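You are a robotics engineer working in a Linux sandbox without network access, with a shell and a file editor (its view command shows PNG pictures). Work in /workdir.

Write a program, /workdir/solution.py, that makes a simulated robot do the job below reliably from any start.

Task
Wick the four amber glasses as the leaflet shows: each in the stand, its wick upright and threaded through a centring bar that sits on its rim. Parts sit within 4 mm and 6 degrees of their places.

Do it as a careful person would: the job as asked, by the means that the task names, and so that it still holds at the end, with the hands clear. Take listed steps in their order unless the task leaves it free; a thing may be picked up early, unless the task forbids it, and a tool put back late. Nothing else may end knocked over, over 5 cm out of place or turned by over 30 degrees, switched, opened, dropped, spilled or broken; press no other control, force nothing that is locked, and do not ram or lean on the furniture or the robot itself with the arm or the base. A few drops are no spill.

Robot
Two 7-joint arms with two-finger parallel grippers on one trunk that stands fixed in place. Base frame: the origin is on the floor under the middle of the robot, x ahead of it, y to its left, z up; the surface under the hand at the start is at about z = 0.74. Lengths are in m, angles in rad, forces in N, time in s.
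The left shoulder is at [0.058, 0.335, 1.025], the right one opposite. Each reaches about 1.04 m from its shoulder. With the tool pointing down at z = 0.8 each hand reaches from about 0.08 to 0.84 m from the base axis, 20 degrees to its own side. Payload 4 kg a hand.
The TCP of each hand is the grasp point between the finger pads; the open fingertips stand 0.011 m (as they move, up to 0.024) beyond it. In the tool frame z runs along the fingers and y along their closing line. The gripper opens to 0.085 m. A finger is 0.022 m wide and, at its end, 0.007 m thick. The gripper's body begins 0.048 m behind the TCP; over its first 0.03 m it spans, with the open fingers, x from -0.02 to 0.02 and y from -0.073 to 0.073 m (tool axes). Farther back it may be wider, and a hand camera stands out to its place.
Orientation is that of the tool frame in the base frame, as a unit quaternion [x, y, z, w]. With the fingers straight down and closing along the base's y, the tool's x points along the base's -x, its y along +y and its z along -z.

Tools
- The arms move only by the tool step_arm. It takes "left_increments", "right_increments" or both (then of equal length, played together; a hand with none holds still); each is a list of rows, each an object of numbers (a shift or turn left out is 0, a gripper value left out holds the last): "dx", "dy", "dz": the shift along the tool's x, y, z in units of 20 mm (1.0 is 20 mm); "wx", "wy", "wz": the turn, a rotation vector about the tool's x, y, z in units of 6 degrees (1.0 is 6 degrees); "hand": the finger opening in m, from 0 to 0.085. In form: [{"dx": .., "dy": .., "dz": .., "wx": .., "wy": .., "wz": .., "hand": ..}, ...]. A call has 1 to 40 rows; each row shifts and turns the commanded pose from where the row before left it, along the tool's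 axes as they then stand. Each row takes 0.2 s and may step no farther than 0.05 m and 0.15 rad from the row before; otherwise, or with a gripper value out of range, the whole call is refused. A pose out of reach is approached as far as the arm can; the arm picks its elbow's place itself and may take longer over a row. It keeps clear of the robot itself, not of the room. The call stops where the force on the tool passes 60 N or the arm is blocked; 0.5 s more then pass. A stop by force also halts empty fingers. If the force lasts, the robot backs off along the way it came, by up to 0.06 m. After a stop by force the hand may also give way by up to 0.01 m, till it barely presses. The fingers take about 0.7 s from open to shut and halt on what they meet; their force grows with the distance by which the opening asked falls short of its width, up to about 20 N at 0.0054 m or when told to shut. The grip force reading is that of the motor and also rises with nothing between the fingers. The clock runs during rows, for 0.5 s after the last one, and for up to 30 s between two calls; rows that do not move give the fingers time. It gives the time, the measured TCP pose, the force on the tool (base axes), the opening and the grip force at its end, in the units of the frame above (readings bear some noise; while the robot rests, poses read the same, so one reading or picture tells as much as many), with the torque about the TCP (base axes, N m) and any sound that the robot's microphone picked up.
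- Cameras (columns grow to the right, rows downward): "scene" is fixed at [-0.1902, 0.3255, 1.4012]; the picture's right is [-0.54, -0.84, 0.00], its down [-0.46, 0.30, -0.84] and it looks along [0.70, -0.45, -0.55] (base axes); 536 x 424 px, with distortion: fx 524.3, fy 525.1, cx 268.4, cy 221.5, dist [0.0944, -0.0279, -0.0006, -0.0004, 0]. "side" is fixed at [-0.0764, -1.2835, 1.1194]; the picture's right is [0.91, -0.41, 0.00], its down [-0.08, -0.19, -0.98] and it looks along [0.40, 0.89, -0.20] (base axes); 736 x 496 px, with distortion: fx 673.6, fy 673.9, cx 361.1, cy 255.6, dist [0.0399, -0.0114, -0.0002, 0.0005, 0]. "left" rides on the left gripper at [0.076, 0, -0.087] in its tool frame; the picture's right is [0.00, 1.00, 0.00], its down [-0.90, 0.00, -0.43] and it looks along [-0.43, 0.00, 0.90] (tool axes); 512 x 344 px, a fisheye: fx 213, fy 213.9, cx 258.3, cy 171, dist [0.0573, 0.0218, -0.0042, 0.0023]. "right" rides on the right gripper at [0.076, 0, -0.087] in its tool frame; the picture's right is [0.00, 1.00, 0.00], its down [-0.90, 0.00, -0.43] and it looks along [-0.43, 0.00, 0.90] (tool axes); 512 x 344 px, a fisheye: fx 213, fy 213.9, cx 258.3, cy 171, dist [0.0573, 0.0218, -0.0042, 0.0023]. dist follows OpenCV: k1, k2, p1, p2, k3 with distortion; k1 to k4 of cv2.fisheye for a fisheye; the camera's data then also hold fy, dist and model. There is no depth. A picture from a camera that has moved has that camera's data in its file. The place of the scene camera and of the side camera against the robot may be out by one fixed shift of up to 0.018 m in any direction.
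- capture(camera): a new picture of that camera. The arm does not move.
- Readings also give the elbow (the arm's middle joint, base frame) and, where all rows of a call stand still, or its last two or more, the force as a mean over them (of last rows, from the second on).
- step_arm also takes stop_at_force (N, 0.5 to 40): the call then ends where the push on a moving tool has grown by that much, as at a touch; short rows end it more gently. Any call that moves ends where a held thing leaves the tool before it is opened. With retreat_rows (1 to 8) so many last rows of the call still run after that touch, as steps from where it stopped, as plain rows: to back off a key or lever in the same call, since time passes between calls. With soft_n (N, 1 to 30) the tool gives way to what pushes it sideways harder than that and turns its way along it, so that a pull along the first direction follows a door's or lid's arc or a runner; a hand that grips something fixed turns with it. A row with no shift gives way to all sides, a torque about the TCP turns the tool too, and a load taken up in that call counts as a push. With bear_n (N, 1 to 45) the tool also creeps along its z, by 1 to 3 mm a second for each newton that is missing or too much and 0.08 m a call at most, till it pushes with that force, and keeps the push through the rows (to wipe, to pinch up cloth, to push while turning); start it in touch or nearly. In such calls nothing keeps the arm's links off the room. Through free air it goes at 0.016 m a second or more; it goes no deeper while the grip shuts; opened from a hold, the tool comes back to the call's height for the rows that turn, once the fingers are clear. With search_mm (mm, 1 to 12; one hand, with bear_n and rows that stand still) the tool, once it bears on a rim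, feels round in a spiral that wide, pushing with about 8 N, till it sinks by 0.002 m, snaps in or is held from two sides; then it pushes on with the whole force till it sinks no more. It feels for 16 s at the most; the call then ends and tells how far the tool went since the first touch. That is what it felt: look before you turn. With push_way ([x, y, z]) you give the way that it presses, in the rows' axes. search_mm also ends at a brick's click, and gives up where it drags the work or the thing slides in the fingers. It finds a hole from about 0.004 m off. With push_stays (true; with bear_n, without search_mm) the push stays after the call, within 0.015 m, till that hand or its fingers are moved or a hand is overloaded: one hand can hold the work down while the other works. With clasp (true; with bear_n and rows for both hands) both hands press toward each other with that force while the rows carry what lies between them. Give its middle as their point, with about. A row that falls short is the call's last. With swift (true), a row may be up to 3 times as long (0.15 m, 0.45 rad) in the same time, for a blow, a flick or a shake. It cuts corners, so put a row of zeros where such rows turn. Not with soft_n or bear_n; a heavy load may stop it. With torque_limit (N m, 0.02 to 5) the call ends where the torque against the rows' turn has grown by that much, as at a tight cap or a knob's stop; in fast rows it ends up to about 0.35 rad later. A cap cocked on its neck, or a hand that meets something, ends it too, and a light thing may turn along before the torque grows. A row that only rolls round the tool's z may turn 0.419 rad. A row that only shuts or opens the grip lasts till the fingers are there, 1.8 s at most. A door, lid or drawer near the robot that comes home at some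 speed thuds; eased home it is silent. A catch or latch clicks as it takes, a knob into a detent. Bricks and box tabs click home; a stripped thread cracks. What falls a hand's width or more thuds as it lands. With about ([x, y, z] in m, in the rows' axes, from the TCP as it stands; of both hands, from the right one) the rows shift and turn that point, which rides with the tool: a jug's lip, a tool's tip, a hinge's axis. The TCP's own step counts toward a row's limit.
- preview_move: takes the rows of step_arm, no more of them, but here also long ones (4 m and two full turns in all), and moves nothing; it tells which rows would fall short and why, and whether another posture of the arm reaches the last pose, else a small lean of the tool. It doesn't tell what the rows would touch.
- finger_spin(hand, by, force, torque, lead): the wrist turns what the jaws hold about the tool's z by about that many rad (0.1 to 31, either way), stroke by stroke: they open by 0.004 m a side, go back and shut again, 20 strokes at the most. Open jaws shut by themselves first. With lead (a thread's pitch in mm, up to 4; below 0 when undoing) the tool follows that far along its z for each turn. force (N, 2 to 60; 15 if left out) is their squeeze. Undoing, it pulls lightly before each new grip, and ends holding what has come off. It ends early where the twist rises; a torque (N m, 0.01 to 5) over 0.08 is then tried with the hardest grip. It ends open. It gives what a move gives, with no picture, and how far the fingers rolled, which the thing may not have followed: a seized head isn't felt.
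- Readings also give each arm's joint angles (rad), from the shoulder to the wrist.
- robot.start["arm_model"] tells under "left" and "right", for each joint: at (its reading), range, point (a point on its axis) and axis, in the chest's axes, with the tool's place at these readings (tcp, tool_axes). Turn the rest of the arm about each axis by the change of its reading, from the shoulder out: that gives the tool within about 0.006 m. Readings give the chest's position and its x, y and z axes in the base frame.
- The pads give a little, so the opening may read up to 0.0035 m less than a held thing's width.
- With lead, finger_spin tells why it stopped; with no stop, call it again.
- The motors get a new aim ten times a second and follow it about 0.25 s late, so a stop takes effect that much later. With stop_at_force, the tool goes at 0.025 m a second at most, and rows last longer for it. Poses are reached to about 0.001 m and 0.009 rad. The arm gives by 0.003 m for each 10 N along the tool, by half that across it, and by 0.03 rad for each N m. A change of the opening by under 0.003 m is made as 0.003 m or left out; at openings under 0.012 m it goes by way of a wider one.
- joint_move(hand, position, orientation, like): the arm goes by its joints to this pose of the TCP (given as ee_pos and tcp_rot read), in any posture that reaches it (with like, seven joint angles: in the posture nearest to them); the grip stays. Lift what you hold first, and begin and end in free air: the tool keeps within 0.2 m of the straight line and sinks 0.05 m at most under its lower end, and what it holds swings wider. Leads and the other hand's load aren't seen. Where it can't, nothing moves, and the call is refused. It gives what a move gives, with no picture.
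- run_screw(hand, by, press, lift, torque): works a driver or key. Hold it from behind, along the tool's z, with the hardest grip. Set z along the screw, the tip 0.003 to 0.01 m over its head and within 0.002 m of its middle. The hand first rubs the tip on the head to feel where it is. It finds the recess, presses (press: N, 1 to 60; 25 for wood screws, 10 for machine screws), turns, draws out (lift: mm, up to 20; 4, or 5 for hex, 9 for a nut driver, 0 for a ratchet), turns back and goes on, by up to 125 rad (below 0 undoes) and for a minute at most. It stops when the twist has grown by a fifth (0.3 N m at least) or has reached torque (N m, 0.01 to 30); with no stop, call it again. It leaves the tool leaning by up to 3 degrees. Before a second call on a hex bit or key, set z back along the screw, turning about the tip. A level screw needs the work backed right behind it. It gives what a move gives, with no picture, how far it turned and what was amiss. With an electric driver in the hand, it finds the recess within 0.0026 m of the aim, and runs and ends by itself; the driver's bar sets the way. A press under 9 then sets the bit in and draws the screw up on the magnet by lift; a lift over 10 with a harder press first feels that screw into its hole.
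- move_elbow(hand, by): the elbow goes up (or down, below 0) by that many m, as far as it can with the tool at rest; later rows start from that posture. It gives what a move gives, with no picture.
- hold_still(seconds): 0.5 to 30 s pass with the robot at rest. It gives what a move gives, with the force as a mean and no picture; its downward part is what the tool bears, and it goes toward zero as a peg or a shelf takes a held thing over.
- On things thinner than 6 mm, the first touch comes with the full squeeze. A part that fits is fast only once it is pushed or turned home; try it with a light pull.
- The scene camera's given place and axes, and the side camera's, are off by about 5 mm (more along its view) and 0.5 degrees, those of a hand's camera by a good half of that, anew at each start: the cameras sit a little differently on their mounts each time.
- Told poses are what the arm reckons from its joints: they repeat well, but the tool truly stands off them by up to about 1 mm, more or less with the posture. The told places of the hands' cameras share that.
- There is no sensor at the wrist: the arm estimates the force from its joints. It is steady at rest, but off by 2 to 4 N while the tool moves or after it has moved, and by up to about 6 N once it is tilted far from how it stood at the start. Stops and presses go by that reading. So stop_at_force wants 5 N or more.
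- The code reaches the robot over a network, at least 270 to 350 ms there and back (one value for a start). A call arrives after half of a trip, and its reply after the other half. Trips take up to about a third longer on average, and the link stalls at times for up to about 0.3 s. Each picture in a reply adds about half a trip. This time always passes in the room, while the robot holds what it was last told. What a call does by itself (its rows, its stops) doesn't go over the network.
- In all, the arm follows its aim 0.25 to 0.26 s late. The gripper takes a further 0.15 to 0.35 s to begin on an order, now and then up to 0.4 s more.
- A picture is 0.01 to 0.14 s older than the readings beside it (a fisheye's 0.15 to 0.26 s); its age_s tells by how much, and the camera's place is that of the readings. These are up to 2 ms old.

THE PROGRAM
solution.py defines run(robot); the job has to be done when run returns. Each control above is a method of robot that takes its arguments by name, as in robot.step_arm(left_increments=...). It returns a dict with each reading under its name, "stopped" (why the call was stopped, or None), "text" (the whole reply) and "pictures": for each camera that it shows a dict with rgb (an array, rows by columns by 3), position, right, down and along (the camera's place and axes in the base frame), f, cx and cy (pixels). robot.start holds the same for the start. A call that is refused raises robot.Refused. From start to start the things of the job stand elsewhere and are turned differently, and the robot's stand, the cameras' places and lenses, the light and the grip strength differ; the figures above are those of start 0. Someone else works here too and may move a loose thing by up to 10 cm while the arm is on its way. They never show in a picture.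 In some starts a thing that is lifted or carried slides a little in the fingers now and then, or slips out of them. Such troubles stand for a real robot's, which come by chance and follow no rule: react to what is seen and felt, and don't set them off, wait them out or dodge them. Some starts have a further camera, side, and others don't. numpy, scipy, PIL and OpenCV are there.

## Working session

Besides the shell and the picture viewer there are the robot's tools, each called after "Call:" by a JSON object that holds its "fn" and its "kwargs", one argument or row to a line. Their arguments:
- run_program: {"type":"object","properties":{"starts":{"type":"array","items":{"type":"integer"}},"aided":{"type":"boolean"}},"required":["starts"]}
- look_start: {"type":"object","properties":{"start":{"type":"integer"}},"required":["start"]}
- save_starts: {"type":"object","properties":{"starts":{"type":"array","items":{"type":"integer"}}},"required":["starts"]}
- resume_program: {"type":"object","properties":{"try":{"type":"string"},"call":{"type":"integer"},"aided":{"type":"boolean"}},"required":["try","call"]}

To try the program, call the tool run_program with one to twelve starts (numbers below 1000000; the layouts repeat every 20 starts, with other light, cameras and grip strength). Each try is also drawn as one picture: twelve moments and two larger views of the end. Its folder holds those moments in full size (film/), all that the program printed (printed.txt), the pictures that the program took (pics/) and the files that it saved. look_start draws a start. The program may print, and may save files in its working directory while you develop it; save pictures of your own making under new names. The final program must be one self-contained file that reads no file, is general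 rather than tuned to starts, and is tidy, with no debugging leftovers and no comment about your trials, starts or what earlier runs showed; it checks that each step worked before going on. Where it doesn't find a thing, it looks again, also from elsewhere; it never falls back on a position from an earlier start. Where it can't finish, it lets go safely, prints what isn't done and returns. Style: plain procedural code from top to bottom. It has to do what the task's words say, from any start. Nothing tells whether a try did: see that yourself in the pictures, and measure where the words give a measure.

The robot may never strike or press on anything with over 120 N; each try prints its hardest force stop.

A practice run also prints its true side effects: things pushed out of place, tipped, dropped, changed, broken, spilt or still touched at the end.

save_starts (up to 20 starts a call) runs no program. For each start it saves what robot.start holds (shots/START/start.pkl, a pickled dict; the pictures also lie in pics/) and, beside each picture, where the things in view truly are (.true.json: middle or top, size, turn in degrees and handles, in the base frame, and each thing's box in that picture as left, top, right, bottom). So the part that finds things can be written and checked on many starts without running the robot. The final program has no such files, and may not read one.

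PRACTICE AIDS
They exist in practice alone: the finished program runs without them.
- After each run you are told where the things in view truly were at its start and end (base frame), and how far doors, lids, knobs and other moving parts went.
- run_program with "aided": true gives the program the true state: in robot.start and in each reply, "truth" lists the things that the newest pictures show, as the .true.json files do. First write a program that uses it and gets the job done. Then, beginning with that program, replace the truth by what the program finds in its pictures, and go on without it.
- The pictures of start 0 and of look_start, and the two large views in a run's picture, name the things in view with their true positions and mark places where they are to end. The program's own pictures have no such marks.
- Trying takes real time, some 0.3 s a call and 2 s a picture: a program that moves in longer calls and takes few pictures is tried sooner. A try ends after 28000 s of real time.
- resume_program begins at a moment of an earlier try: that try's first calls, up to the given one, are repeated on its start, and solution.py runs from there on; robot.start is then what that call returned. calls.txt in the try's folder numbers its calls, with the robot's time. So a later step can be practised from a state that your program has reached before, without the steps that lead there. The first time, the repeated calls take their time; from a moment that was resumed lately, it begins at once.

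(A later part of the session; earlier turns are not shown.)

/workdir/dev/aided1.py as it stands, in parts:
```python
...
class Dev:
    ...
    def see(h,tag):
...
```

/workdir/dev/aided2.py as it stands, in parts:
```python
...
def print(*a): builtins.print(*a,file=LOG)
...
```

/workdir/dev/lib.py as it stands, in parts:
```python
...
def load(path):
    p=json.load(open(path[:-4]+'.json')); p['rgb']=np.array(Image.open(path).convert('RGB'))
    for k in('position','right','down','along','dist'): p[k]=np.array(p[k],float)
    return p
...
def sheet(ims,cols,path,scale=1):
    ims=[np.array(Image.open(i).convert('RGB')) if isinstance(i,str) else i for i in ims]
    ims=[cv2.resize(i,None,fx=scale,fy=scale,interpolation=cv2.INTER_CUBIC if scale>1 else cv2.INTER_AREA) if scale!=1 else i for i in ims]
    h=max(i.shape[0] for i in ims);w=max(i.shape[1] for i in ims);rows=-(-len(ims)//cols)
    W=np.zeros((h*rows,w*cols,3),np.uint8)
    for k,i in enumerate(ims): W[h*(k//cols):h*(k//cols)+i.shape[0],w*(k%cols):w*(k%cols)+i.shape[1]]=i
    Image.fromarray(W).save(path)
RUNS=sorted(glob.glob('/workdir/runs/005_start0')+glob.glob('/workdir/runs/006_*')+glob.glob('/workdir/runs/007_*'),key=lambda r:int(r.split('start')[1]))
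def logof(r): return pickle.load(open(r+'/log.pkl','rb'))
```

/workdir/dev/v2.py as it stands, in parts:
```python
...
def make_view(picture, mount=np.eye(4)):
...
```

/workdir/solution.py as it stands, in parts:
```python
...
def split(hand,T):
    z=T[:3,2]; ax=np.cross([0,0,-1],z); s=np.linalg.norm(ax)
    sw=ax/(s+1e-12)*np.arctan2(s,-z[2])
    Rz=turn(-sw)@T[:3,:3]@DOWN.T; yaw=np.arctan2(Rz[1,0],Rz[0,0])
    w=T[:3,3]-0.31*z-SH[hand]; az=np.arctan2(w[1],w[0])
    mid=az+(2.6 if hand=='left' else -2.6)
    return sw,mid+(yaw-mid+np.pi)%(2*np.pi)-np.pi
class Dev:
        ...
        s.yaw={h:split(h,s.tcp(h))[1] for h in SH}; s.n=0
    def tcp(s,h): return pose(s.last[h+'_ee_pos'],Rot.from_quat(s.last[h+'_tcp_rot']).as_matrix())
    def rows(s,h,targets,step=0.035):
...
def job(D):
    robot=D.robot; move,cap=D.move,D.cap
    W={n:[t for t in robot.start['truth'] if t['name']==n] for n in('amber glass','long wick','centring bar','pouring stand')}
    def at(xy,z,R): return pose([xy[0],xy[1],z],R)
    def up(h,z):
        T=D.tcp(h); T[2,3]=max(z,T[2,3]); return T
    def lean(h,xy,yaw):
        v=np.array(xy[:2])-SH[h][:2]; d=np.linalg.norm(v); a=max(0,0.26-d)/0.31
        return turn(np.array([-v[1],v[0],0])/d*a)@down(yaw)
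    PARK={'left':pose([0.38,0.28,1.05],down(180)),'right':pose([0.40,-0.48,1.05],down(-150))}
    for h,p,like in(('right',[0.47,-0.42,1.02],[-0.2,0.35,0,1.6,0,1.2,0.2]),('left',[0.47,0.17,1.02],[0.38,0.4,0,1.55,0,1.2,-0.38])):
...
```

Call:
{"fn": "save_starts", "kwargs": {
  "starts": [40,41,42,43,44,45,46,47,48,49,50,51,52,53,54,55,56,57,58,59]
}}

```text
shots/40: start.pkl, pics/000_scene.true.json, pics/000_right.true.json, pics/000_left.true.json, pics/000_side.true.json
shots/41: start.pkl, pics/000_scene.true.json, pics/000_right.true.json, pics/000_left.true.json, pics/000_side.true.json
shots/42: start.pkl, pics/000_scene.true.json, pics/000_right.true.json, pics/000_left.true.json, pics/000_side.true.json
shots/43: start.pkl, pics/000_scene.true.json, pics/000_right.true.json, pics/000_left.true.json, pics/000_side.true.json
shots/44: start.pkl, pics/000_scene.true.json, pics/000_right.true.json, pics/000_left.true.json, pics/000_side.true.json
shots/45: start.pkl, pics/000_scene.true.json, pics/000_right.true.json, pics/000_left.true.json, pics/000_side.true.json
shots/46: start.pkl, pics/000_scene.true.json, pics/000_right.true.json, pics/000_left.true.json, pics/000_side.true.json
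shots/47: start.pkl, pics/000_scene.true.json, pics/000_right.true.json, pics/000_left.true.json, pics/000_side.true.json
shots/48: start.pkl, pics/000_scene.true.json, pics/000_right.true.json, pics/000_left.true.json, pics/000_side.true.json
shots/49: start.pkl, pics/000_scene.true.json, pics/000_right.true.json, pics/000_left.true.json, pics/000_side.true.json
shots/50: start.pkl, pics/000_scene.true.json, pics/000_right.true.json, pics/000_left.true.json, pics/000_side.true.json
shots/51: start.pkl, pics/000_scene.true.json, pics/000_right.true.json, pics/000_left.true.json, pics/000_side.true.json
shots/52: start.pkl, pics/000_scene.true.json, pics/000_right.true.json, pics/000_left.true.json, pics/000_side.true.json
shots/53: start.pkl, pics/000_scene.true.json, pics/000_right.true.json, pics/000_left.true.json, pics/000_side.true.json
shots/54: start.pkl, pics/000_scene.true.json, pics/000_right.true.json, pics/000_left.true.json, pics/000_side.true.json
shots/55: start.pkl, pics/000_scene.true.json, pics/000_right.true.json, pics/000_left.true.json, pics/000_side.true.json
shots/56: start.pkl, pics/000_scene.true.json, pics/000_right.true.json, pics/000_left.true.json, pics/000_side.true.json
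shots/57: start.pkl, pics/000_scene.true.json, pics/000_right.true.json, pics/000_left.true.json, pics/000_side.true.json
shots/58: start.pkl, pics/000_scene.true.json, pics/000_right.true.json, pics/000_left.true.json, pics/000_side.true.json
shots/59: start.pkl, pics/000_scene.true.json, pics/000_right.true.json, pics/000_left.true.json, pics/000_side.true.json
```

```bash
cd /workdir; cat > dev/t4.py <<'E'
from data import *
rows=[]
for s in range(60):
    for h in('left','right'):
        f=glob.glob(f'shots/{s}/pics/*{h}.png')[0]; p=load(f); v=make_view(p)
        rows.append((s,h,v['b'],f))
b=np.array([r[2] for r in rows]); c=np.log(b[:,[0,2]]/b[:,1:2]); d=norm(c-np.median(c,0),axis=1)
pick=list(np.argsort(-d)[:8])+list(np.argsort(-b.max(1))[:6])+list(np.argsort(b[:,1])[:2])
for k in pick: print(rows[k][:2],b[k].round(),end='; ')
sheet([rows[k][3] for k in pick],4,'v/a.png',0.75)
E
python dev/t4.py
```

```text
(1, 'left') [214. 181. 178.]; (26, 'right') [170. 173. 177.]; (13, 'left') [131. 166. 204.]; (57, 'right') [139. 176. 204.]; (47, 'right') [134. 165. 199.]; (7, 'right') [139. 167. 203.]; (34, 'left') [180. 192. 206.]; (13, 'right') [155. 189. 227.]; (47, 'left') [179. 210. 242.]; (15, 'right') [183. 208. 242.]; (40, 'left') [179. 206. 241.]; (7, 'left') [165. 199. 241.]; (42, 'right') [172. 203. 240.]; (4, 'left') [183. 204. 232.]; (29, 'left') [104. 124. 145.]; (6, 'right') [108. 126. 140.]; 
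```

View /workdir/v/a.png

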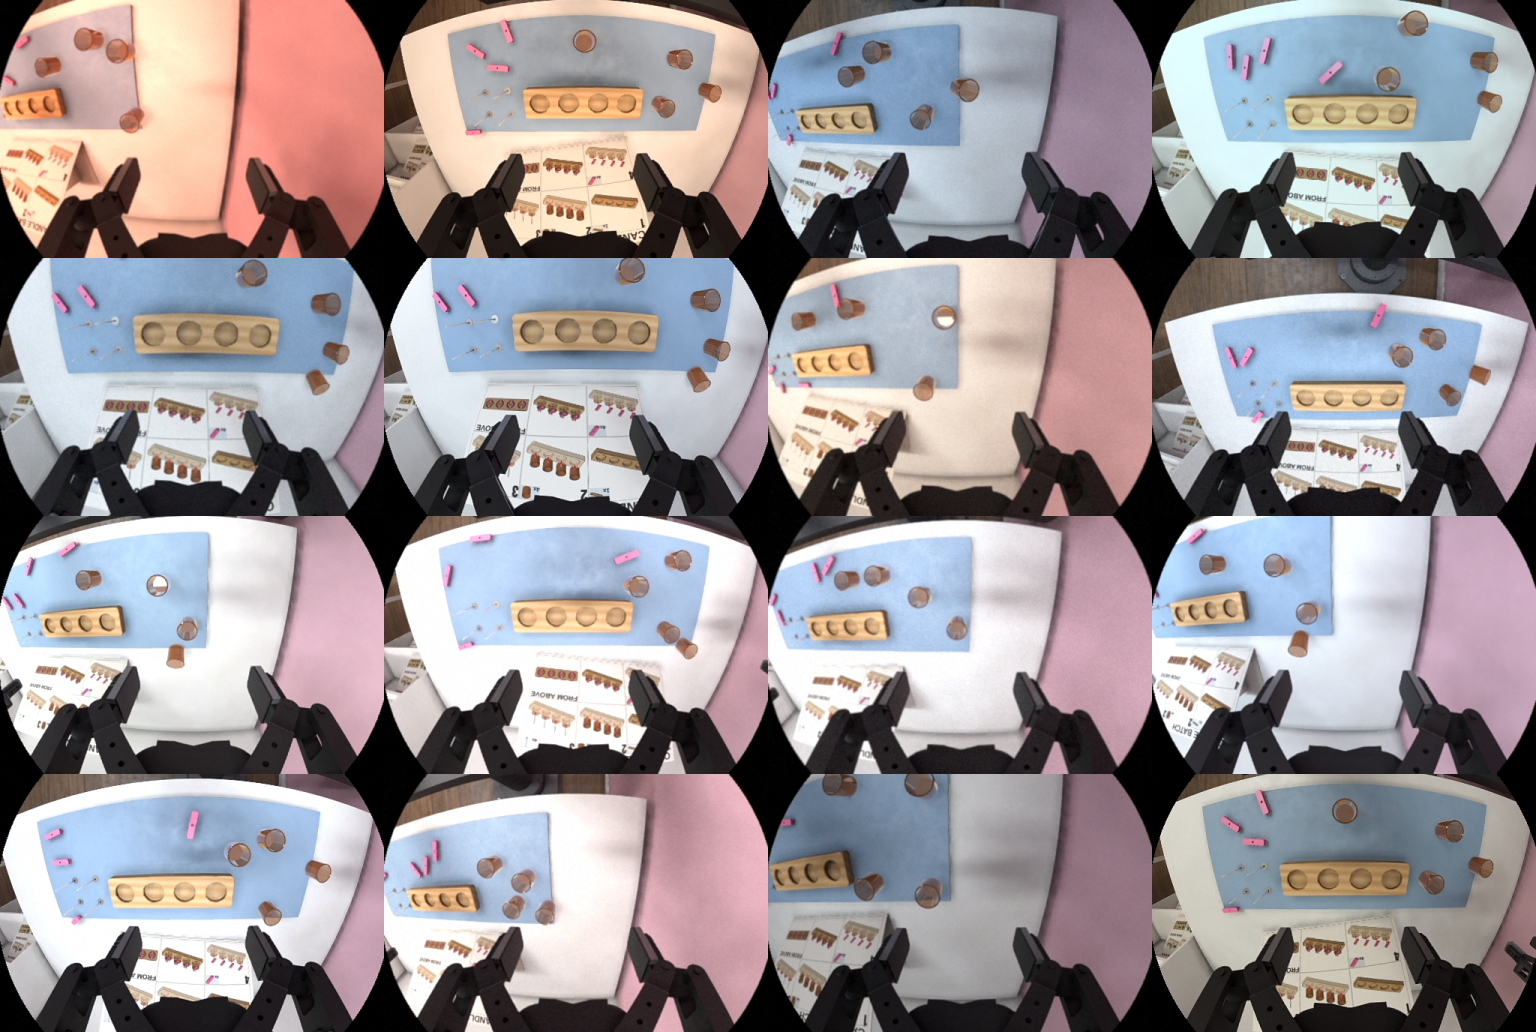

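```bash
cd /workdir
cat > dev/p1_vision.py <<'E'
"""Wick four amber glasses: the glasses go into the stand, a wick into each, and a centring bar over each wick.

The right arm does the work and sees with its hand camera. Poses are 4 x 4 matrices in the base frame;
a thing's own frame has its origin in its middle, x along its length and z towards its top.
"""
import cv2
import numpy as np
from numpy.linalg import inv, norm
from scipy.spatial.transform import Rotation

TABLE = 0.74
SIZE = {  # length, width, height, radius of the corners
    "board": (0.8, 0.32, 0.009, 0.001),
    "stand": (0.32, 0.084, 0.028, 0.008),
    "glass": (0.052, 0.052, 0.055, 0.026),
    "wick": (0.02, 0.02, 0.0855, 0.01),
    "bar": (0.064, 0.016, 0.014, 0.003),
}
POCKETS = (-0.117, -0.039, 0.039, 0.117)  # along the stand
SEAT = {"glass": 0.0295, "wick": 0.0508, "bar": 0.059}  # a part's middle over the stand's middle
LEAST_MATCH = {"board": 0.3, "stand": 0.3, "glass": 0.4, "wick": 0.4, "bar": 0.4}


# Geometry

def turn(vector):
    return Rotation.from_rotvec(vector).as_matrix()


def spin(x=0.0, y=0.0, z=0.0):
    """Pose turned by so many degrees about z, then about its own y and x."""
    return frame(axes=Rotation.from_euler("ZYX", (z, y, x), degrees=True).as_matrix())


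def frame(place=(0, 0, 0), axes=np.eye(3)):
    pose = np.eye(4)
    pose[:3, :3], pose[:3, 3] = axes, place
    return pose


def nudge(six):
    return frame(six[:3], turn(six[3:]))


def carry(pose, points):
    return np.asarray(points, float) @ pose[:3, :3].T + pose[:3, 3]


def tilt(pose):
    return np.degrees(np.arccos(np.clip(pose[2, 2], -1, 1)))


def heading(pose):
    return np.degrees(np.arctan2(pose[1, 0], pose[0, 0]))


def ramp(values, low, high):
    return np.clip((values - low) / (high - low), 0, 1)


def grid(low, high, step, z):
    x, y = np.meshgrid(np.arange(low[0], high[0], step), np.arange(low[1], high[1], step), indexing="ij")
    return np.dstack([x, y, np.full_like(x, z)])


def circle(radius, centre=(0, 0, 0), count=48):
    angles = (np.arange(count) + 0.5) * 2 * np.pi / count
    return np.column_stack([np.cos(angles), np.sin(angles), 0 * angles]) * radius + centre


def footprint(kind, z, grow=0.0):
    """Corner points of a thing's level section, grown on all sides."""
    length, width, _, corner = SIZE[kind]
    corner = max(corner + grow, 0.001)
    points = circle(corner, (0, 0, z), 32)
    points[:, :2] += np.sign(points[:, :2]) * (np.array([length, width]) / 2 + grow - corner)
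    return points


def spread(corners, count):
    """Evenly spaced points round a closed polygon, and its directions there."""
    sides = np.roll(corners, -1, axis=0) - corners
    lengths = norm(sides, axis=1)
    at = (np.arange(count) + 0.5) / count * lengths.sum()
    side = np.searchsorted(np.cumsum(lengths), at)
    ways = sides[side] / lengths[side, None]
    return corners[side] + ways * (at - (np.cumsum(lengths) - lengths)[side])[:, None], ways


def gap(kind, pose, points):
    """Distance of points from a thing, below zero inside it."""
    length, width, height, corner = SIZE[kind]
    local = np.abs(carry(inv(pose), points)) - (length / 2 - corner, width / 2 - corner, height / 2)
    around = norm(np.maximum(local[..., :2], 0), axis=-1) + np.minimum(local[..., :2].max(-1), 0) - corner
    above = local[..., 2]
    return np.hypot(np.maximum(around, 0), np.maximum(above, 0)) + np.minimum(np.maximum(around, above), 0)


# Pictures

def pixels(view, points):
    """Fisheye pixels of points given in the camera's frame."""
    off = np.hypot(points[..., 0], points[..., 1]) + 1e-12
    angle = np.arctan2(off, points[..., 2])
    scale = angle * np.polyval(view["lens"], angle ** 2) / off
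    return view["middle"] + view["focal"] * points[..., :2] * scale[..., None]


def project(view, points):
    return pixels(view, carry(inv(view["pose"]), points))


def sample(image, uv, smooth=cv2.INTER_LINEAR):
    flat = np.asarray(uv, np.float32).reshape(-1, uv.shape[-2], 2)
    return cv2.remap(image, flat, None, smooth).reshape(uv.shape[:-1] + image.shape[2:])


def make_view(picture, mount):
    """A picture with colours relative to the blue board's, and a mask of what the black fingers leave clear."""
    axes = np.column_stack([picture[key] for key in ("right", "down", "along")])
    view = {"pose": frame(picture["position"], Rotation.from_matrix(axes).as_matrix()) @ mount,
            "focal": np.array([picture["f"], picture["fy"]]), "middle": np.array([picture["cx"], picture["cy"]]),
            "lens": np.r_[picture["dist"][::-1], 1]}
    rgb = cv2.GaussianBlur(picture["rgb"].astype(np.float32), (0, 0), 0.6)
    ground = sample(rgb, project(view, grid((0.25, -0.6), (0.65, 0.3), 0.01, TABLE))).reshape(-1, 3) + 1
    ground = ground[ground.min(1) >= 0.45 * np.percentile(ground.min(1), 95)]
    blueness = ground[:, 2] / ground[:, 0]
    view["colour"] = rgb / np.median(ground[blueness >= np.percentile(blueness, 65)], axis=0)
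    black = (view["colour"].max(2) < 0.42).astype(np.uint8)
    view["clear"] = 1 - cv2.dilate(cv2.erode(black, np.ones((9, 9))), np.ones((13, 13))).astype(np.float32)
    return view


def evidence(kind, view):
    """How much each pixel looks like this kind of thing, from 0 to 1."""
    colour = view["colour"]
    if kind == "wick":
        background = cv2.medianBlur(np.clip(colour * 128, 0, 255).astype(np.uint8), 15) / np.float32(128)
        return ramp(norm(colour - background, axis=2), 0.06, 0.2)
    red, green, blue = cv2.split(colour / (colour.sum(2, keepdims=True) + 0.2))
    pink = ramp(red + blue - 2 * green, 0.07, 0.15) * ramp(red - green, 0.05, 0.1) * ramp(blue - green, -0.02, 0.0)
    return {"bar": pink,
            "glass": ramp(red - green, 0.045, 0.08) * ramp(colour[..., 1], 0.95, 0.8) * (1 - pink),
            "stand": ramp(red - blue, 0.09, 0.16) * ramp(green - blue, 0.04, 0.08),
            "board": ramp(np.abs(red - blue) + np.abs(green - blue), 0.09, 0.05)}[kind]


def contrast(cue, inner, outer):
    """How clearly two colours differ in the way that the cue names; 1 is plain to see."""
    if cue == "any":
        return 5 * norm(inner - outer, axis=-1)
    if cue in ("amber", "hollow"):
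        inner, outer = (12 * (c[..., 0] - c[..., 2]) / (c[..., 0] + c[..., 2] + 0.1) - 1.2 * c.sum(-1)
                        for c in (inner, outer))
        return inner - outer if cue == "amber" else outer - inner
    return (inner - outer) @ {"warm": (4, 0, -4), "dark": (-3, -3, -3), "pink": (3.5, -7, 3.5), "blue": (-6, -1, 3)}[cue]


# Fitting a thing's edges to pictures

def line(points, cue, width=0.0):
    """A mark to look for: an edge through these points or, given a width, a stripe."""
    ways = np.gradient(points, axis=0)
    return points, ways / norm(ways, axis=1)[:, None], points.mean(0), cue, width


def outline(sections, eye, cue, count):
    """The mark that the outline of a convex body makes as seen from the eye."""
    body = np.vstack(sections)
    rays = body - eye
    axes = np.linalg.svd(rays.mean(0)[None])[2]
    flat = rays @ axes[1:].T / np.abs(rays @ axes[0])[:, None]
    hull = cv2.convexHull((flat * 1000).astype(np.float32), returnPoints=False)[:, 0]
    return *spread(body[hull], count), body.mean(0), cue, 0.0


def marks(kind, eye):
    """The marks that a thing shows to an eye, all in the thing's own frame."""
    if kind == "board":
        return [(*spread(footprint(kind, 0.0045), 160), np.zeros(3), "blue", 0.0)]
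    if kind == "stand":
        pockets = [line(circle(0.0261, (x, 0, 0.0125)), "dark") for x in POCKETS]
        return [outline([footprint(kind, z) for z in (-0.014, 0.014)], eye, "warm", 140)] + pockets
    if kind == "glass":
        rim, lip, foot = circle(0.0258, (0, 0, 0.0273)), circle(0.0233, (0, 0, 0.0273)), circle(0.0234, (0, 0, -0.0275))
        if eye[2] > 0.05:
            return [line(rim, "amber"), line(lip, "hollow"), outline([rim, foot], eye, "any", 40)]
        return [outline([rim, foot], eye, "amber", 100)]
    if kind == "bar":
        hole = circle(0.0022, (0, 0, 0.007), 12) if eye[2] > 0 else circle(0.0052, (0, 0, -0.002), 12)
        return [outline([footprint(kind, z, -0.00015) for z in (-0.002, 0.0068)], eye, "pink", 70), line(hole, "dark")]
    rod = line(np.linspace((0, 0, -0.03), (0, 0, 0.041), 30), "any", 0.003)
    return [rod, line(circle(0.01, (0, 0, -0.042), 20), "any")]


def trace(view, seen, mark, reach):
    """Seek a mark up to reach pixels to both sides of where the pose seen by the camera puts it."""
    points, ways, inside, cue, width = mark
    placed = carry(seen, points)
    uv = pixels(view, placed)
    across = (pixels(view, carry(seen, points + 1e-4 * ways)) - uv)[:, ::-1] * (1, -1)
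    across /= norm(across, axis=1)[:, None] + 1e-12
    across[np.sum(across * (uv - pixels(view, carry(seen, inside))), axis=1) < 0] *= -1
    steps = np.arange(-reach, reach + 0.01, 0.25)

    def colours(shift):
        spots = uv[:, None] + across[:, None] * (steps[:, None] + np.reshape(shift, (-1, 1, 1)))
        return sample(view["colour"], spots, cv2.INTER_CUBIC)

    if width:
        half = np.maximum(0.5 * width * view["focal"][0] / norm(placed, axis=1), 0.7)
        core = (colours(-0.4 * half) + colours(0.4 * half)) / 2
        answer = np.minimum(contrast(cue, core, colours(-half - 1)), contrast(cue, core, colours(half + 1)))
    else:
        answer = contrast(cue, colours(-0.8), colours(0.8))
    best = np.argmax(answer * (1 - 0.3 * (steps / reach) ** 2), axis=1)
    inner = np.clip(best, 1, len(steps) - 2)
    before, peak, after = (answer[np.arange(len(uv)), inner + k] for k in (-1, 0, 1))
    fraction = np.clip(0.5 * (before - after) / np.minimum(before - 2 * peak + after, -1e-6), -1, 1)
    found = uv + across * (steps[inner] + 0.25 * fraction)[:, None]
    clear = sample(view["clear"], uv) * sample(view["clear"], found)
    return points, found, across, np.clip(peak - 0.15, 0, 1) * (best == inner) * clear, clear


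def fit(kind, views, guess, slack, reaches=(7, 5, 4, 3, 2, 1.5)):
    """Refine a pose until the thing's marks lie on the pictures' edges.

    slack is how far the guess may be out: three shifts and three turns in the thing's frame, and
    perhaps six more for the camera's mount. Gives the pose, the share of marks met and the mount.
    """
    slack = np.r_[slack, np.zeros(12 - len(slack))]
    free, change = np.flatnonzero(slack), np.zeros(12)

    def seen(change):
        mount, pose = nudge(change[6:]), guess @ nudge(change[:6])
        return [inv(view["pose"] @ mount) @ pose for view in views]

    def misses(change):
        return np.concatenate([np.sum((pixels(view, carry(pose, points)) - found) * across, axis=1)
                               for view, pose, (points, found, across, _, _) in zip(views, seen(change), traces)])

    for reach in reaches:
        traces = []
        for view, pose in zip(views, seen(change)):
            traced = [trace(view, pose, mark, reach) for mark in marks(kind, inv(pose)[:3, 3])]
            traces.append([np.concatenate(column) for column in zip(*traced)])
        strength, clear = (np.concatenate([traced[k] for traced in traces]) for k in (3, 4))
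        miss = misses(change)
        slope = np.column_stack([(misses(change + 1e-5 * np.eye(12)[k]) - miss) / 1e-5 for k in free])
        step = np.zeros(len(free))
        for _ in range(6):
            weight = strength / (1 + ((miss + slope @ step) / (0.3 * reach)) ** 2) ** 2
            step = -np.linalg.solve(slope.T * weight @ slope + np.diag(slack[free] ** -2.0),
                                    slope.T @ (weight * miss) + change[free] / slack[free] ** 2)
        change[free] += step
    met = strength @ np.exp(-((miss + slope @ step) / 0.8) ** 2) / max(clear.sum(), 0.5 * len(clear) / len(views))
    return guess @ nudge(change[:6]), met, nudge(change[6:])


# Finding things

def rests(kind, floor, leaning=False):
    """Rough poses, over the origin, in which a thing may rest on a floor at this height."""
    middle = frame((0, 0, floor + SIZE[kind][2] / 2))
    if kind == "wick" and leaning:
        return [middle] + [frame((0, 0, floor + 0.04)) @ spin(y=lean, z=way)
                           for lean in (8, 16, 24, 32, 40) for way in range(0, 360, 12)]
    if kind == "wick":
        return [middle] + [frame((0, 0, floor + 0.006)) @ spin(y=95.5, z=way) for way in range(0, 360, 5)]
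    return [middle @ spin(z=way) for way in range(0, 180, {"board": 2, "stand": 3, "glass": 180, "bar": 10}[kind])]


def likelihood(kind, views, low, high, step, poses):
    """For each spot of a grid, how well the views' colours bear out the best of the poses, and which that is."""
    if kind == "wick":
        inside = np.linspace((0, 0, -0.034), (0, 0, 0.038), 13)
        outside = np.vstack([inside[::2] + (0, side, 0) for side in (-0.007, 0.007)])
    else:
        heights = {"board": [0.004], "stand": [0.012], "glass": [-0.01, 0.012], "bar": [0.002]}[kind]
        margin = {"board": 0.012, "stand": 0.008, "glass": 0.011, "bar": 0.005}[kind]
        inside, outside = (np.vstack([spread(footprint(kind, z, grow), 32 // len(heights))[0] for z in heights])
                           for grow in (-margin, 1.3 * margin))
    points = np.vstack([inside, outside])
    weights = np.r_[np.full(len(inside), 1 / len(inside)), np.full(len(outside), -0.5 / len(outside))]
    border = int(norm(points, axis=1).max() / step) + 2
    masks = [np.dstack([evidence(kind, view) * view["clear"], view["clear"]]) for view in views]
    layers, best, which = {}, -1.0, 0
    for number, pose in enumerate(poses):
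        score = 0.0
        for (x, y, z), weight in zip(carry(pose, points), weights):
            level = round(z / 0.002)
            if level not in layers:
                spots = grid(low - border * step, high + border * step, step, level * 0.002)
                total = sum(sample(mask, project(view, spots)) for view, mask in zip(views, masks))
                layers[level] = total[..., 0] / np.maximum(total[..., 1], min(len(views), 1.5))
            layer, row, column = layers[level], border + round(x / step), border + round(y / step)
            score = score + float(weight) * layer[row:row + len(layer) - 2 * border,
                                                  column:column + layer.shape[1] - 2 * border]
        best, which = np.maximum(best, score), np.where(score > best, number, which)
    return best, which


def lugs_seen(views, pose):
    """How pink the two lugs of a bar at this pose look in the view that shows them least."""
    tips = carry(pose, [(x, y, -0.0055) for x in (-0.021, 0.021) for y in (-0.003, 0.003)])
    return min(sample(evidence("bar", view), project(view, tips)).mean() for view in views)


def settle(kind, views, rough):
    """The best pose of a thing near a rough one, whichever side it has up, and its match."""
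    if kind in ("board", "stand"):
        return fit(kind, views, rough, (0.02, 0.02, 0.002, 0, 0, 0.05), (10, 8, 6, 4, 3, 2, 1.5))[:2]
    views = sorted(views, key=lambda view: norm(view["pose"][:3, 3] - rough[:3, 3]))[:4]
    sides = {"glass": [spin(), spin(x=180)] + [spin(y=lean, z=way) for lean, step in ((25, 60), (90, 30))
                                               for way in range(0, 360, step)],
             "wick": [spin()] if tilt(rough) < 60 else [spin(), spin(y=169)],
             "bar": [spin(x=roll) for roll in (0, 180, 90, -90)]}[kind]
    slack = (0.01, 0.01, 0.01, 0.03, 0.15, 0.2) if kind == "bar" else (0.01, 0.01, 0.01, 0.2, 0.2, 0)
    fits = []
    for side in sides:
        pose, match, _ = fit(kind, views, rough @ side, slack)
        fits.append((match + (0.1 * lugs_seen(views, pose) if kind == "bar" else 0), match, pose))
        if kind == "glass" and match > 0.62 and tilt(pose) < 5:
            break
    _, match, pose = max(fits, key=lambda entry: entry[0])
    return pose, match


def find(kind, views, low, high, poses, most, others=()):
    """Poses of the things of a kind, at most so many, between two corners and clear of the other things."""
    step = {"board": 0.01, "stand": 0.005, "glass": 0.004, "bar": 0.003, "wick": 0.0015}[kind]
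    low, high = np.array(low), np.array(high)
    score, which = likelihood(kind, views, low, high, step, poses)
    spots = low + step * np.dstack(np.indices(score.shape))
    centres = np.dstack([spots, np.array(poses)[which, 2, 3]])
    for other in others:
        score[gap(*other, centres) < 0.004] = 0
    found = []
    for _ in range(2 * most + 3):
        peak = np.unravel_index(np.argmax(score), score.shape)
        if score[peak] < 0.3 or len(found) == most:
            break
        rough = frame((*spots[peak], 0)) @ poses[which[peak]]
        pose, match = settle(kind, views, rough)
        find.log.append((kind, float(score[peak]), match, pose))
        score[gap(kind, rough, centres) < 0.005] = 0
        if match > LEAST_MATCH[kind] and all(gap(kind, known, pose[:3, 3]) > 0.003 for known in found):
            score[gap(kind, pose, centres) < 0.005] = 0
            found.append(pose)
    return found
find.log=[]
E
cat > dev/data.py <<'E'
import sys; sys.path.insert(0,'/workdir/dev')
from lib import *
from p1_vision import *
import os,time
np.set_printoptions(precision=2,suppress=True,linewidth=220)
RUNS+=sorted(glob.glob('/workdir/runs/008_*'))
NAME={'glass':'amber glass','wick':'long wick','bar':'centring bar','stand':'pouring stand','board':'blue work board'}
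def tpose(t): return frame(t['centre'])@spin(z=t['yaw'])
def tcp(l): h=l['cam']; return frame(l['last'][h+'_ee_pos'],Rotation.from_quat(l['last'][h+'_tcp_rot']).as_matrix())
def prepare(r):
    L=logof(r); S=tpose([t for l in L for t in l['truth'] if 'stand' in t['name']][0]); M={}
    for h,loose in(('right',[.01,.01,.002,0,0,.05]),('left',[.0003,.0003,.0003,0,0,.003])):
        V=[make_view(l['pic'],np.eye(4)) for l in L if l['tag']=='cal' and l['cam']==h]
        S,m,M[h]=fit('stand',V,S,loose+[.004]*3+[.007]*3,(8,6,5,4,3,2,2,1.5,1.5))
    for l in L:
        if l['cam'] in M: l['view']=make_view(l['pic'],M[l['cam']])
    return L,S
def nearest(l,name,p=None):
    T=[t for t in l['truth'] if NAME[name]==t['name']]; p=tcp(l)[:3,3] if p is None else p
    return min(T,key=lambda t:norm(t['centre']-p)) if T else None
def truths(ls,kind): return list({tuple(t['centre']):t for l in ls for t in l['truth'] if t['name']==NAME[kind]}.values())
def draw(view,pose,kind,size=70,scale=4):
    c=project(view,pose[:3,3]); x0,y0=int(c[0])-size//2,int(c[1])-size//2
    A=np.array([[scale,0,-x0*scale+(scale-1)/2],[0,scale,-y0*scale+(scale-1)/2]],float)
    im=cv2.warpAffine(np.clip(view['colour']*[125,150,170],0,255).astype(np.uint8),A,(size*scale,size*scale),flags=cv2.INTER_CUBIC)
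    for m in marks(kind,(inv(pose)@view['pose'])[:3,3]):
        for u in project(view,carry(pose,m[0])): cv2.circle(im,tuple(np.round(A@np.r_[u,1]).astype(int).tolist()),1,(0,255,0),-1)
    return im
def data(only=None):
    for r in RUNS:
        s=int(r.split('start')[1])
        if only is None or s in only: yield (s,)+prepare(r)
def report(kind,T):
    out=[];T=list(T)
    for k,sc,m,P in find.log:
        t=min(T,key=lambda t:norm(t['centre']-P[:3,3])) if T else None; d=norm(t['centre']-P[:3,3])*1e3 if t else 999
        out.append('%.2f/%.2f '%(sc,m)+('d%.0f t%.0f%s'%(d,tilt(P),'(%d)'%t['tilt'] if t['tilt']>2 else '') if d<20 else 'FALSE'+(str(P[:3,3]) if m>LEAST_MATCH[k] else '')))
    find.log.clear(); return kind+': '+', '.join(out)
E
cat > dev/t_survey.py <<'E'
from data import *
for s,L,S in data([int(a) for a in sys.argv[1:]] or None):
  for tag in('survey','survey2'):
    ls=[l for l in L if l['tag']==tag]
    if not ls: continue
    V=[l['view'] for l in ls]; t0=time.time(); line_=[]
    B=find('board',V,(0.3,-0.4),(0.7,0.1),rests('board',TABLE),1); line_.append(report('board',truths(L[:5],'board')))
    low,high=B[0][:2,3]-(.23,.48),B[0][:2,3]+(.23,.52)
    St=find('stand',V,low,high,rests('stand',.749),1); line_.append(report('stand',truths(L[:5],'stand')))
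    others=[('stand',St[0])]
    for k in('glass','bar','wick'):
        P=find(k,V,low,high,rests(k,.749)+(rests(k,.74) if k=='wick' else []),4,others); others+=[(k,p) for p in P]; line_.append(report(k,truths(ls,k)))
    print(s,len(V),'%.0fs'%(time.time()-t0),' | '.join(line_))
E
python dev/t_survey.py 0 1 5 13 15 18 19 10
```

```text
0 2 5s board: 0.72/0.75 d2 t0 | stand: 0.99/0.70 d2 t0 | glass: 0.88/0.58 d1 t1, 0.87/0.58 d3 t174, 0.80/0.69 d2 t2, 0.74/0.67 d10 t22 | bar: 0.93/0.77 d2 t0, 0.91/0.75 d2 t0, 0.67/0.91 d5 t1, 0.67/0.85 d3 t0 | wick: 0.88/0.49 FALSE[ 0.62 -0.12  0.75], 0.81/0.43 FALSE[ 0.62 -0.08  0.75], 0.79/0.40 FALSE[ 0.63 -0.17  0.75], 0.79/0.38 FALSE, 0.74/0.63 FALSE[ 0.52 -0.27  0.74], 0.71/0.41 FALSE[ 0.62 -0.02  0.75]
1 3 6s board: 0.87/0.67 d1 t0 | stand: 0.95/0.69 d1 t0 | glass: 0.93/0.64 d4 t3, 0.87/0.58 d3 t173, 0.87/0.59 d4 t172, 0.85/0.56 d2 t0 | bar: 0.99/0.85 d2 t3, 0.94/0.70 d1 t2, 0.93/0.71 d1 t2, 0.89/0.67 d1 t1 | wick: 0.95/0.45 FALSE[ 0.65 -0.35  0.75], 0.94/0.55 FALSE[ 0.56 -0.25  0.74], 0.87/0.52 FALSE[ 0.56 -0.2   0.74], 0.87/0.49 FALSE[ 0.56 -0.12  0.75]
5 3 7s board: 0.88/0.76 d2 t0 | stand: 0.99/0.74 d2 t0 | glass: 0.89/0.57 d2 t1, 0.88/0.66 d5 t172, 0.86/0.56 d4 t171, 0.79/0.56 d3 t2 | bar: 0.98/0.84 d2 t5, 0.97/0.75 d1 t3, 0.96/0.73 d2 t6, 0.87/0.75 d1 t4 | wick: 0.98/0.34 FALSE, 0.93/0.60 FALSE[ 0.51 -0.23  0.75], 0.92/0.58 FALSE[ 0.51 -0.18  0.75], 0.88/0.30 FALSE, 0.88/0.31 FALSE, 0.87/0.67 FALSE[ 0.51 -0.28  0.75], 0.84/0.62 FALSE[ 0.51 -0.13  0.75]
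15 3 6s board: 0.88/0.74 d3 t0 | stand: 0.99/0.68 d2 t0 | glass: 0.90/0.68 d3 t1, 0.89/0.55 d3 t1, 0.85/0.57 d3 t174, 0.85/0.59 d3 t173 | bar: 0.99/0.76 d3 t4, 0.98/0.68 d3 t3, 0.97/0.68 d2 t89, 0.88/0.73 d2 t1 | wick: 0.70/0.57 FALSE[ 0.21 -0.42  0.75], 0.67/0.45 FALSE[ 0.56 -0.51  0.77], 0.65/0.65 FALSE[ 0.22 -0.42  0.76], 0.62/0.71 FALSE[ 0.25 -0.4   0.76], 0.57/0.36 d14 t4, 0.56/0.64 FALSE[ 0.34 -0.53  0.76]
10 8 15s board: 0.93/0.75 d1 t0 | stand: 0.98/0.63 d1 t0 | glass: 0.89/0.54 d0 t1, 0.88/0.48 d1 t2, 0.86/0.48 d2 t2, 0.85/0.51 d0 t0 | bar: 0.96/0.81 d2 t1, 0.96/0.80 d2 t2, 0.92/0.75 d2 t2, 0.90/0.75 d0 t16(15) | wick: 0.74/0.74 FALSE[ 0.51 -0.29  0.78], 0.68/0.64 FALSE[ 0.51 -0.2   0.78], 0.63/0.00 FALSE, 0.59/0.59 FALSE[ 0.24 -0.29  0.75], 0.56/0.63 FALSE[ 0.51 -0.16  0.78]
10 4 10s board: 0.97/0.84 d1 t0 | stand: 0.98/0.63 d1 t0 | glass: 0.91/0.53 d1 t1, 0.86/0.56 d4 t97(88), 0.86/0.53 d8 t165, 0.79/0.47 d5 t168 | bar: 0.98/0.82 d2 t2, 0.98/0.81 d2 t2, 0.97/0.66 d3 t2(55), 0.93/0.67 d1 t17(15) | wick: 0.95/0.59 d9 t99(96), 0.69/0.67 FALSE[ 0.52 -0.28  0.75], 0.65/0.59 FALSE[ 0.24 -0.29  0.75], 0.65/0.88 FALSE[ 0.61 -0.1   0.76]
13 8 13s board: 0.96/0.75 d2 t0 | stand: 0.97/0.68 d1 t0 | glass: 0.90/0.57 d2 t25(25), 0.87/0.49 d0 t1, 0.85/0.59 d1 t1, 0.82/0.58 d2 t2 | bar: 0.96/0.85 d2 t1, 0.96/0.79 d2 t12(12), 0.90/0.84 d1 t2, 0.88/0.83 d1 t1 | wick: 0.83/0.73 FALSE[ 0.7  -0.07  0.76], 0.78/0.47 FALSE[ 0.71 -0.13  0.76], 0.74/0.64 FALSE[ 0.7  -0.17  0.75], 0.71/0.53 FALSE[0.67 0.12 0.74]
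13 4 9s board: 0.72/0.84 d1 t0 | stand: 0.90/0.65 d1 t0 | glass: 0.89/0.60 d5 t89, 0.89/0.62 d4 t104(25), 0.88/0.46 d8 t174, 0.87/0.55 d4 t90(88) | bar: 0.98/0.82 d3 t1, 0.95/0.78 d3 t13(12), 0.95/0.73 d6 t178(55), 0.52/0.78 d10 t1 | wick: 0.88/0.80 d3 t91(96), 0.67/0.35 FALSE, 0.62/0.50 FALSE[ 0.47 -0.15  0.75], 0.60/0.61 FALSE[ 0.57 -0.01  0.76], 0.58/0.36 FALSE, 0.58/0.40 FALSE[ 0.61 -0.03  0.75]
18 8 13s board: 0.87/0.72 d2 t0 | stand: 0.97/0.63 d2 t0 | glass: 0.90/0.55 d3 t2, 0.89/0.52 d2 t1, 0.88/0.56 d3 t2, 0.87/0.55 d3 t1 | bar: 0.98/0.87 d1 t2, 0.93/0.79 d1 t4, 0.93/0.76 d2 t2, 0.81/0.71 d1 t174(180) | wick: 0.74/0.70 FALSE[ 0.51 -0.26  0.77], 0.73/0.09 FALSE, 0.67/0.30 FALSE, 0.66/0.25 FALSE, 0.63/0.55 FALSE[ 0.33 -0.55  0.76], 0.63/0.26 FALSE, 0.62/0.21 FALSE, 0.62/0.79 FALSE[ 0.51 -0.29  0.77], 0.60/0.33 FALSE, 0.60/0.65 FALSE[ 0.51 -0.2   0.78], 0.58/0.56 FALSE[ 0.26 -0.2   0.76]
19 8 14s board: 0.84/0.72 d2 t0 | stand: 0.98/0.64 d1 t0 | glass: 0.91/0.60 d2 t2, 0.90/0.54 d1 t2, 0.88/0.57 d1 t3, 0.83/0.60 d1 t3 | bar: 0.98/0.82 d2 t3, 0.95/0.83 d2 t2, 0.95/0.78 d2 t1, 0.84/0.73 d3 t2(180) | wick: 0.72/0.24 FALSE, 0.69/0.32 FALSE, 0.66/0.52 FALSE[ 0.27 -0.51  0.76], 0.66/0.56 FALSE[ 0.25 -0.53  0.76], 0.61/0.65 FALSE[ 0.51 -0.29  0.78], 0.60/0.27 FALSE, 0.58/0.32 FALSE, 0.57/0.41 FALSE[ 0.38 -0.25  0.75]
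```

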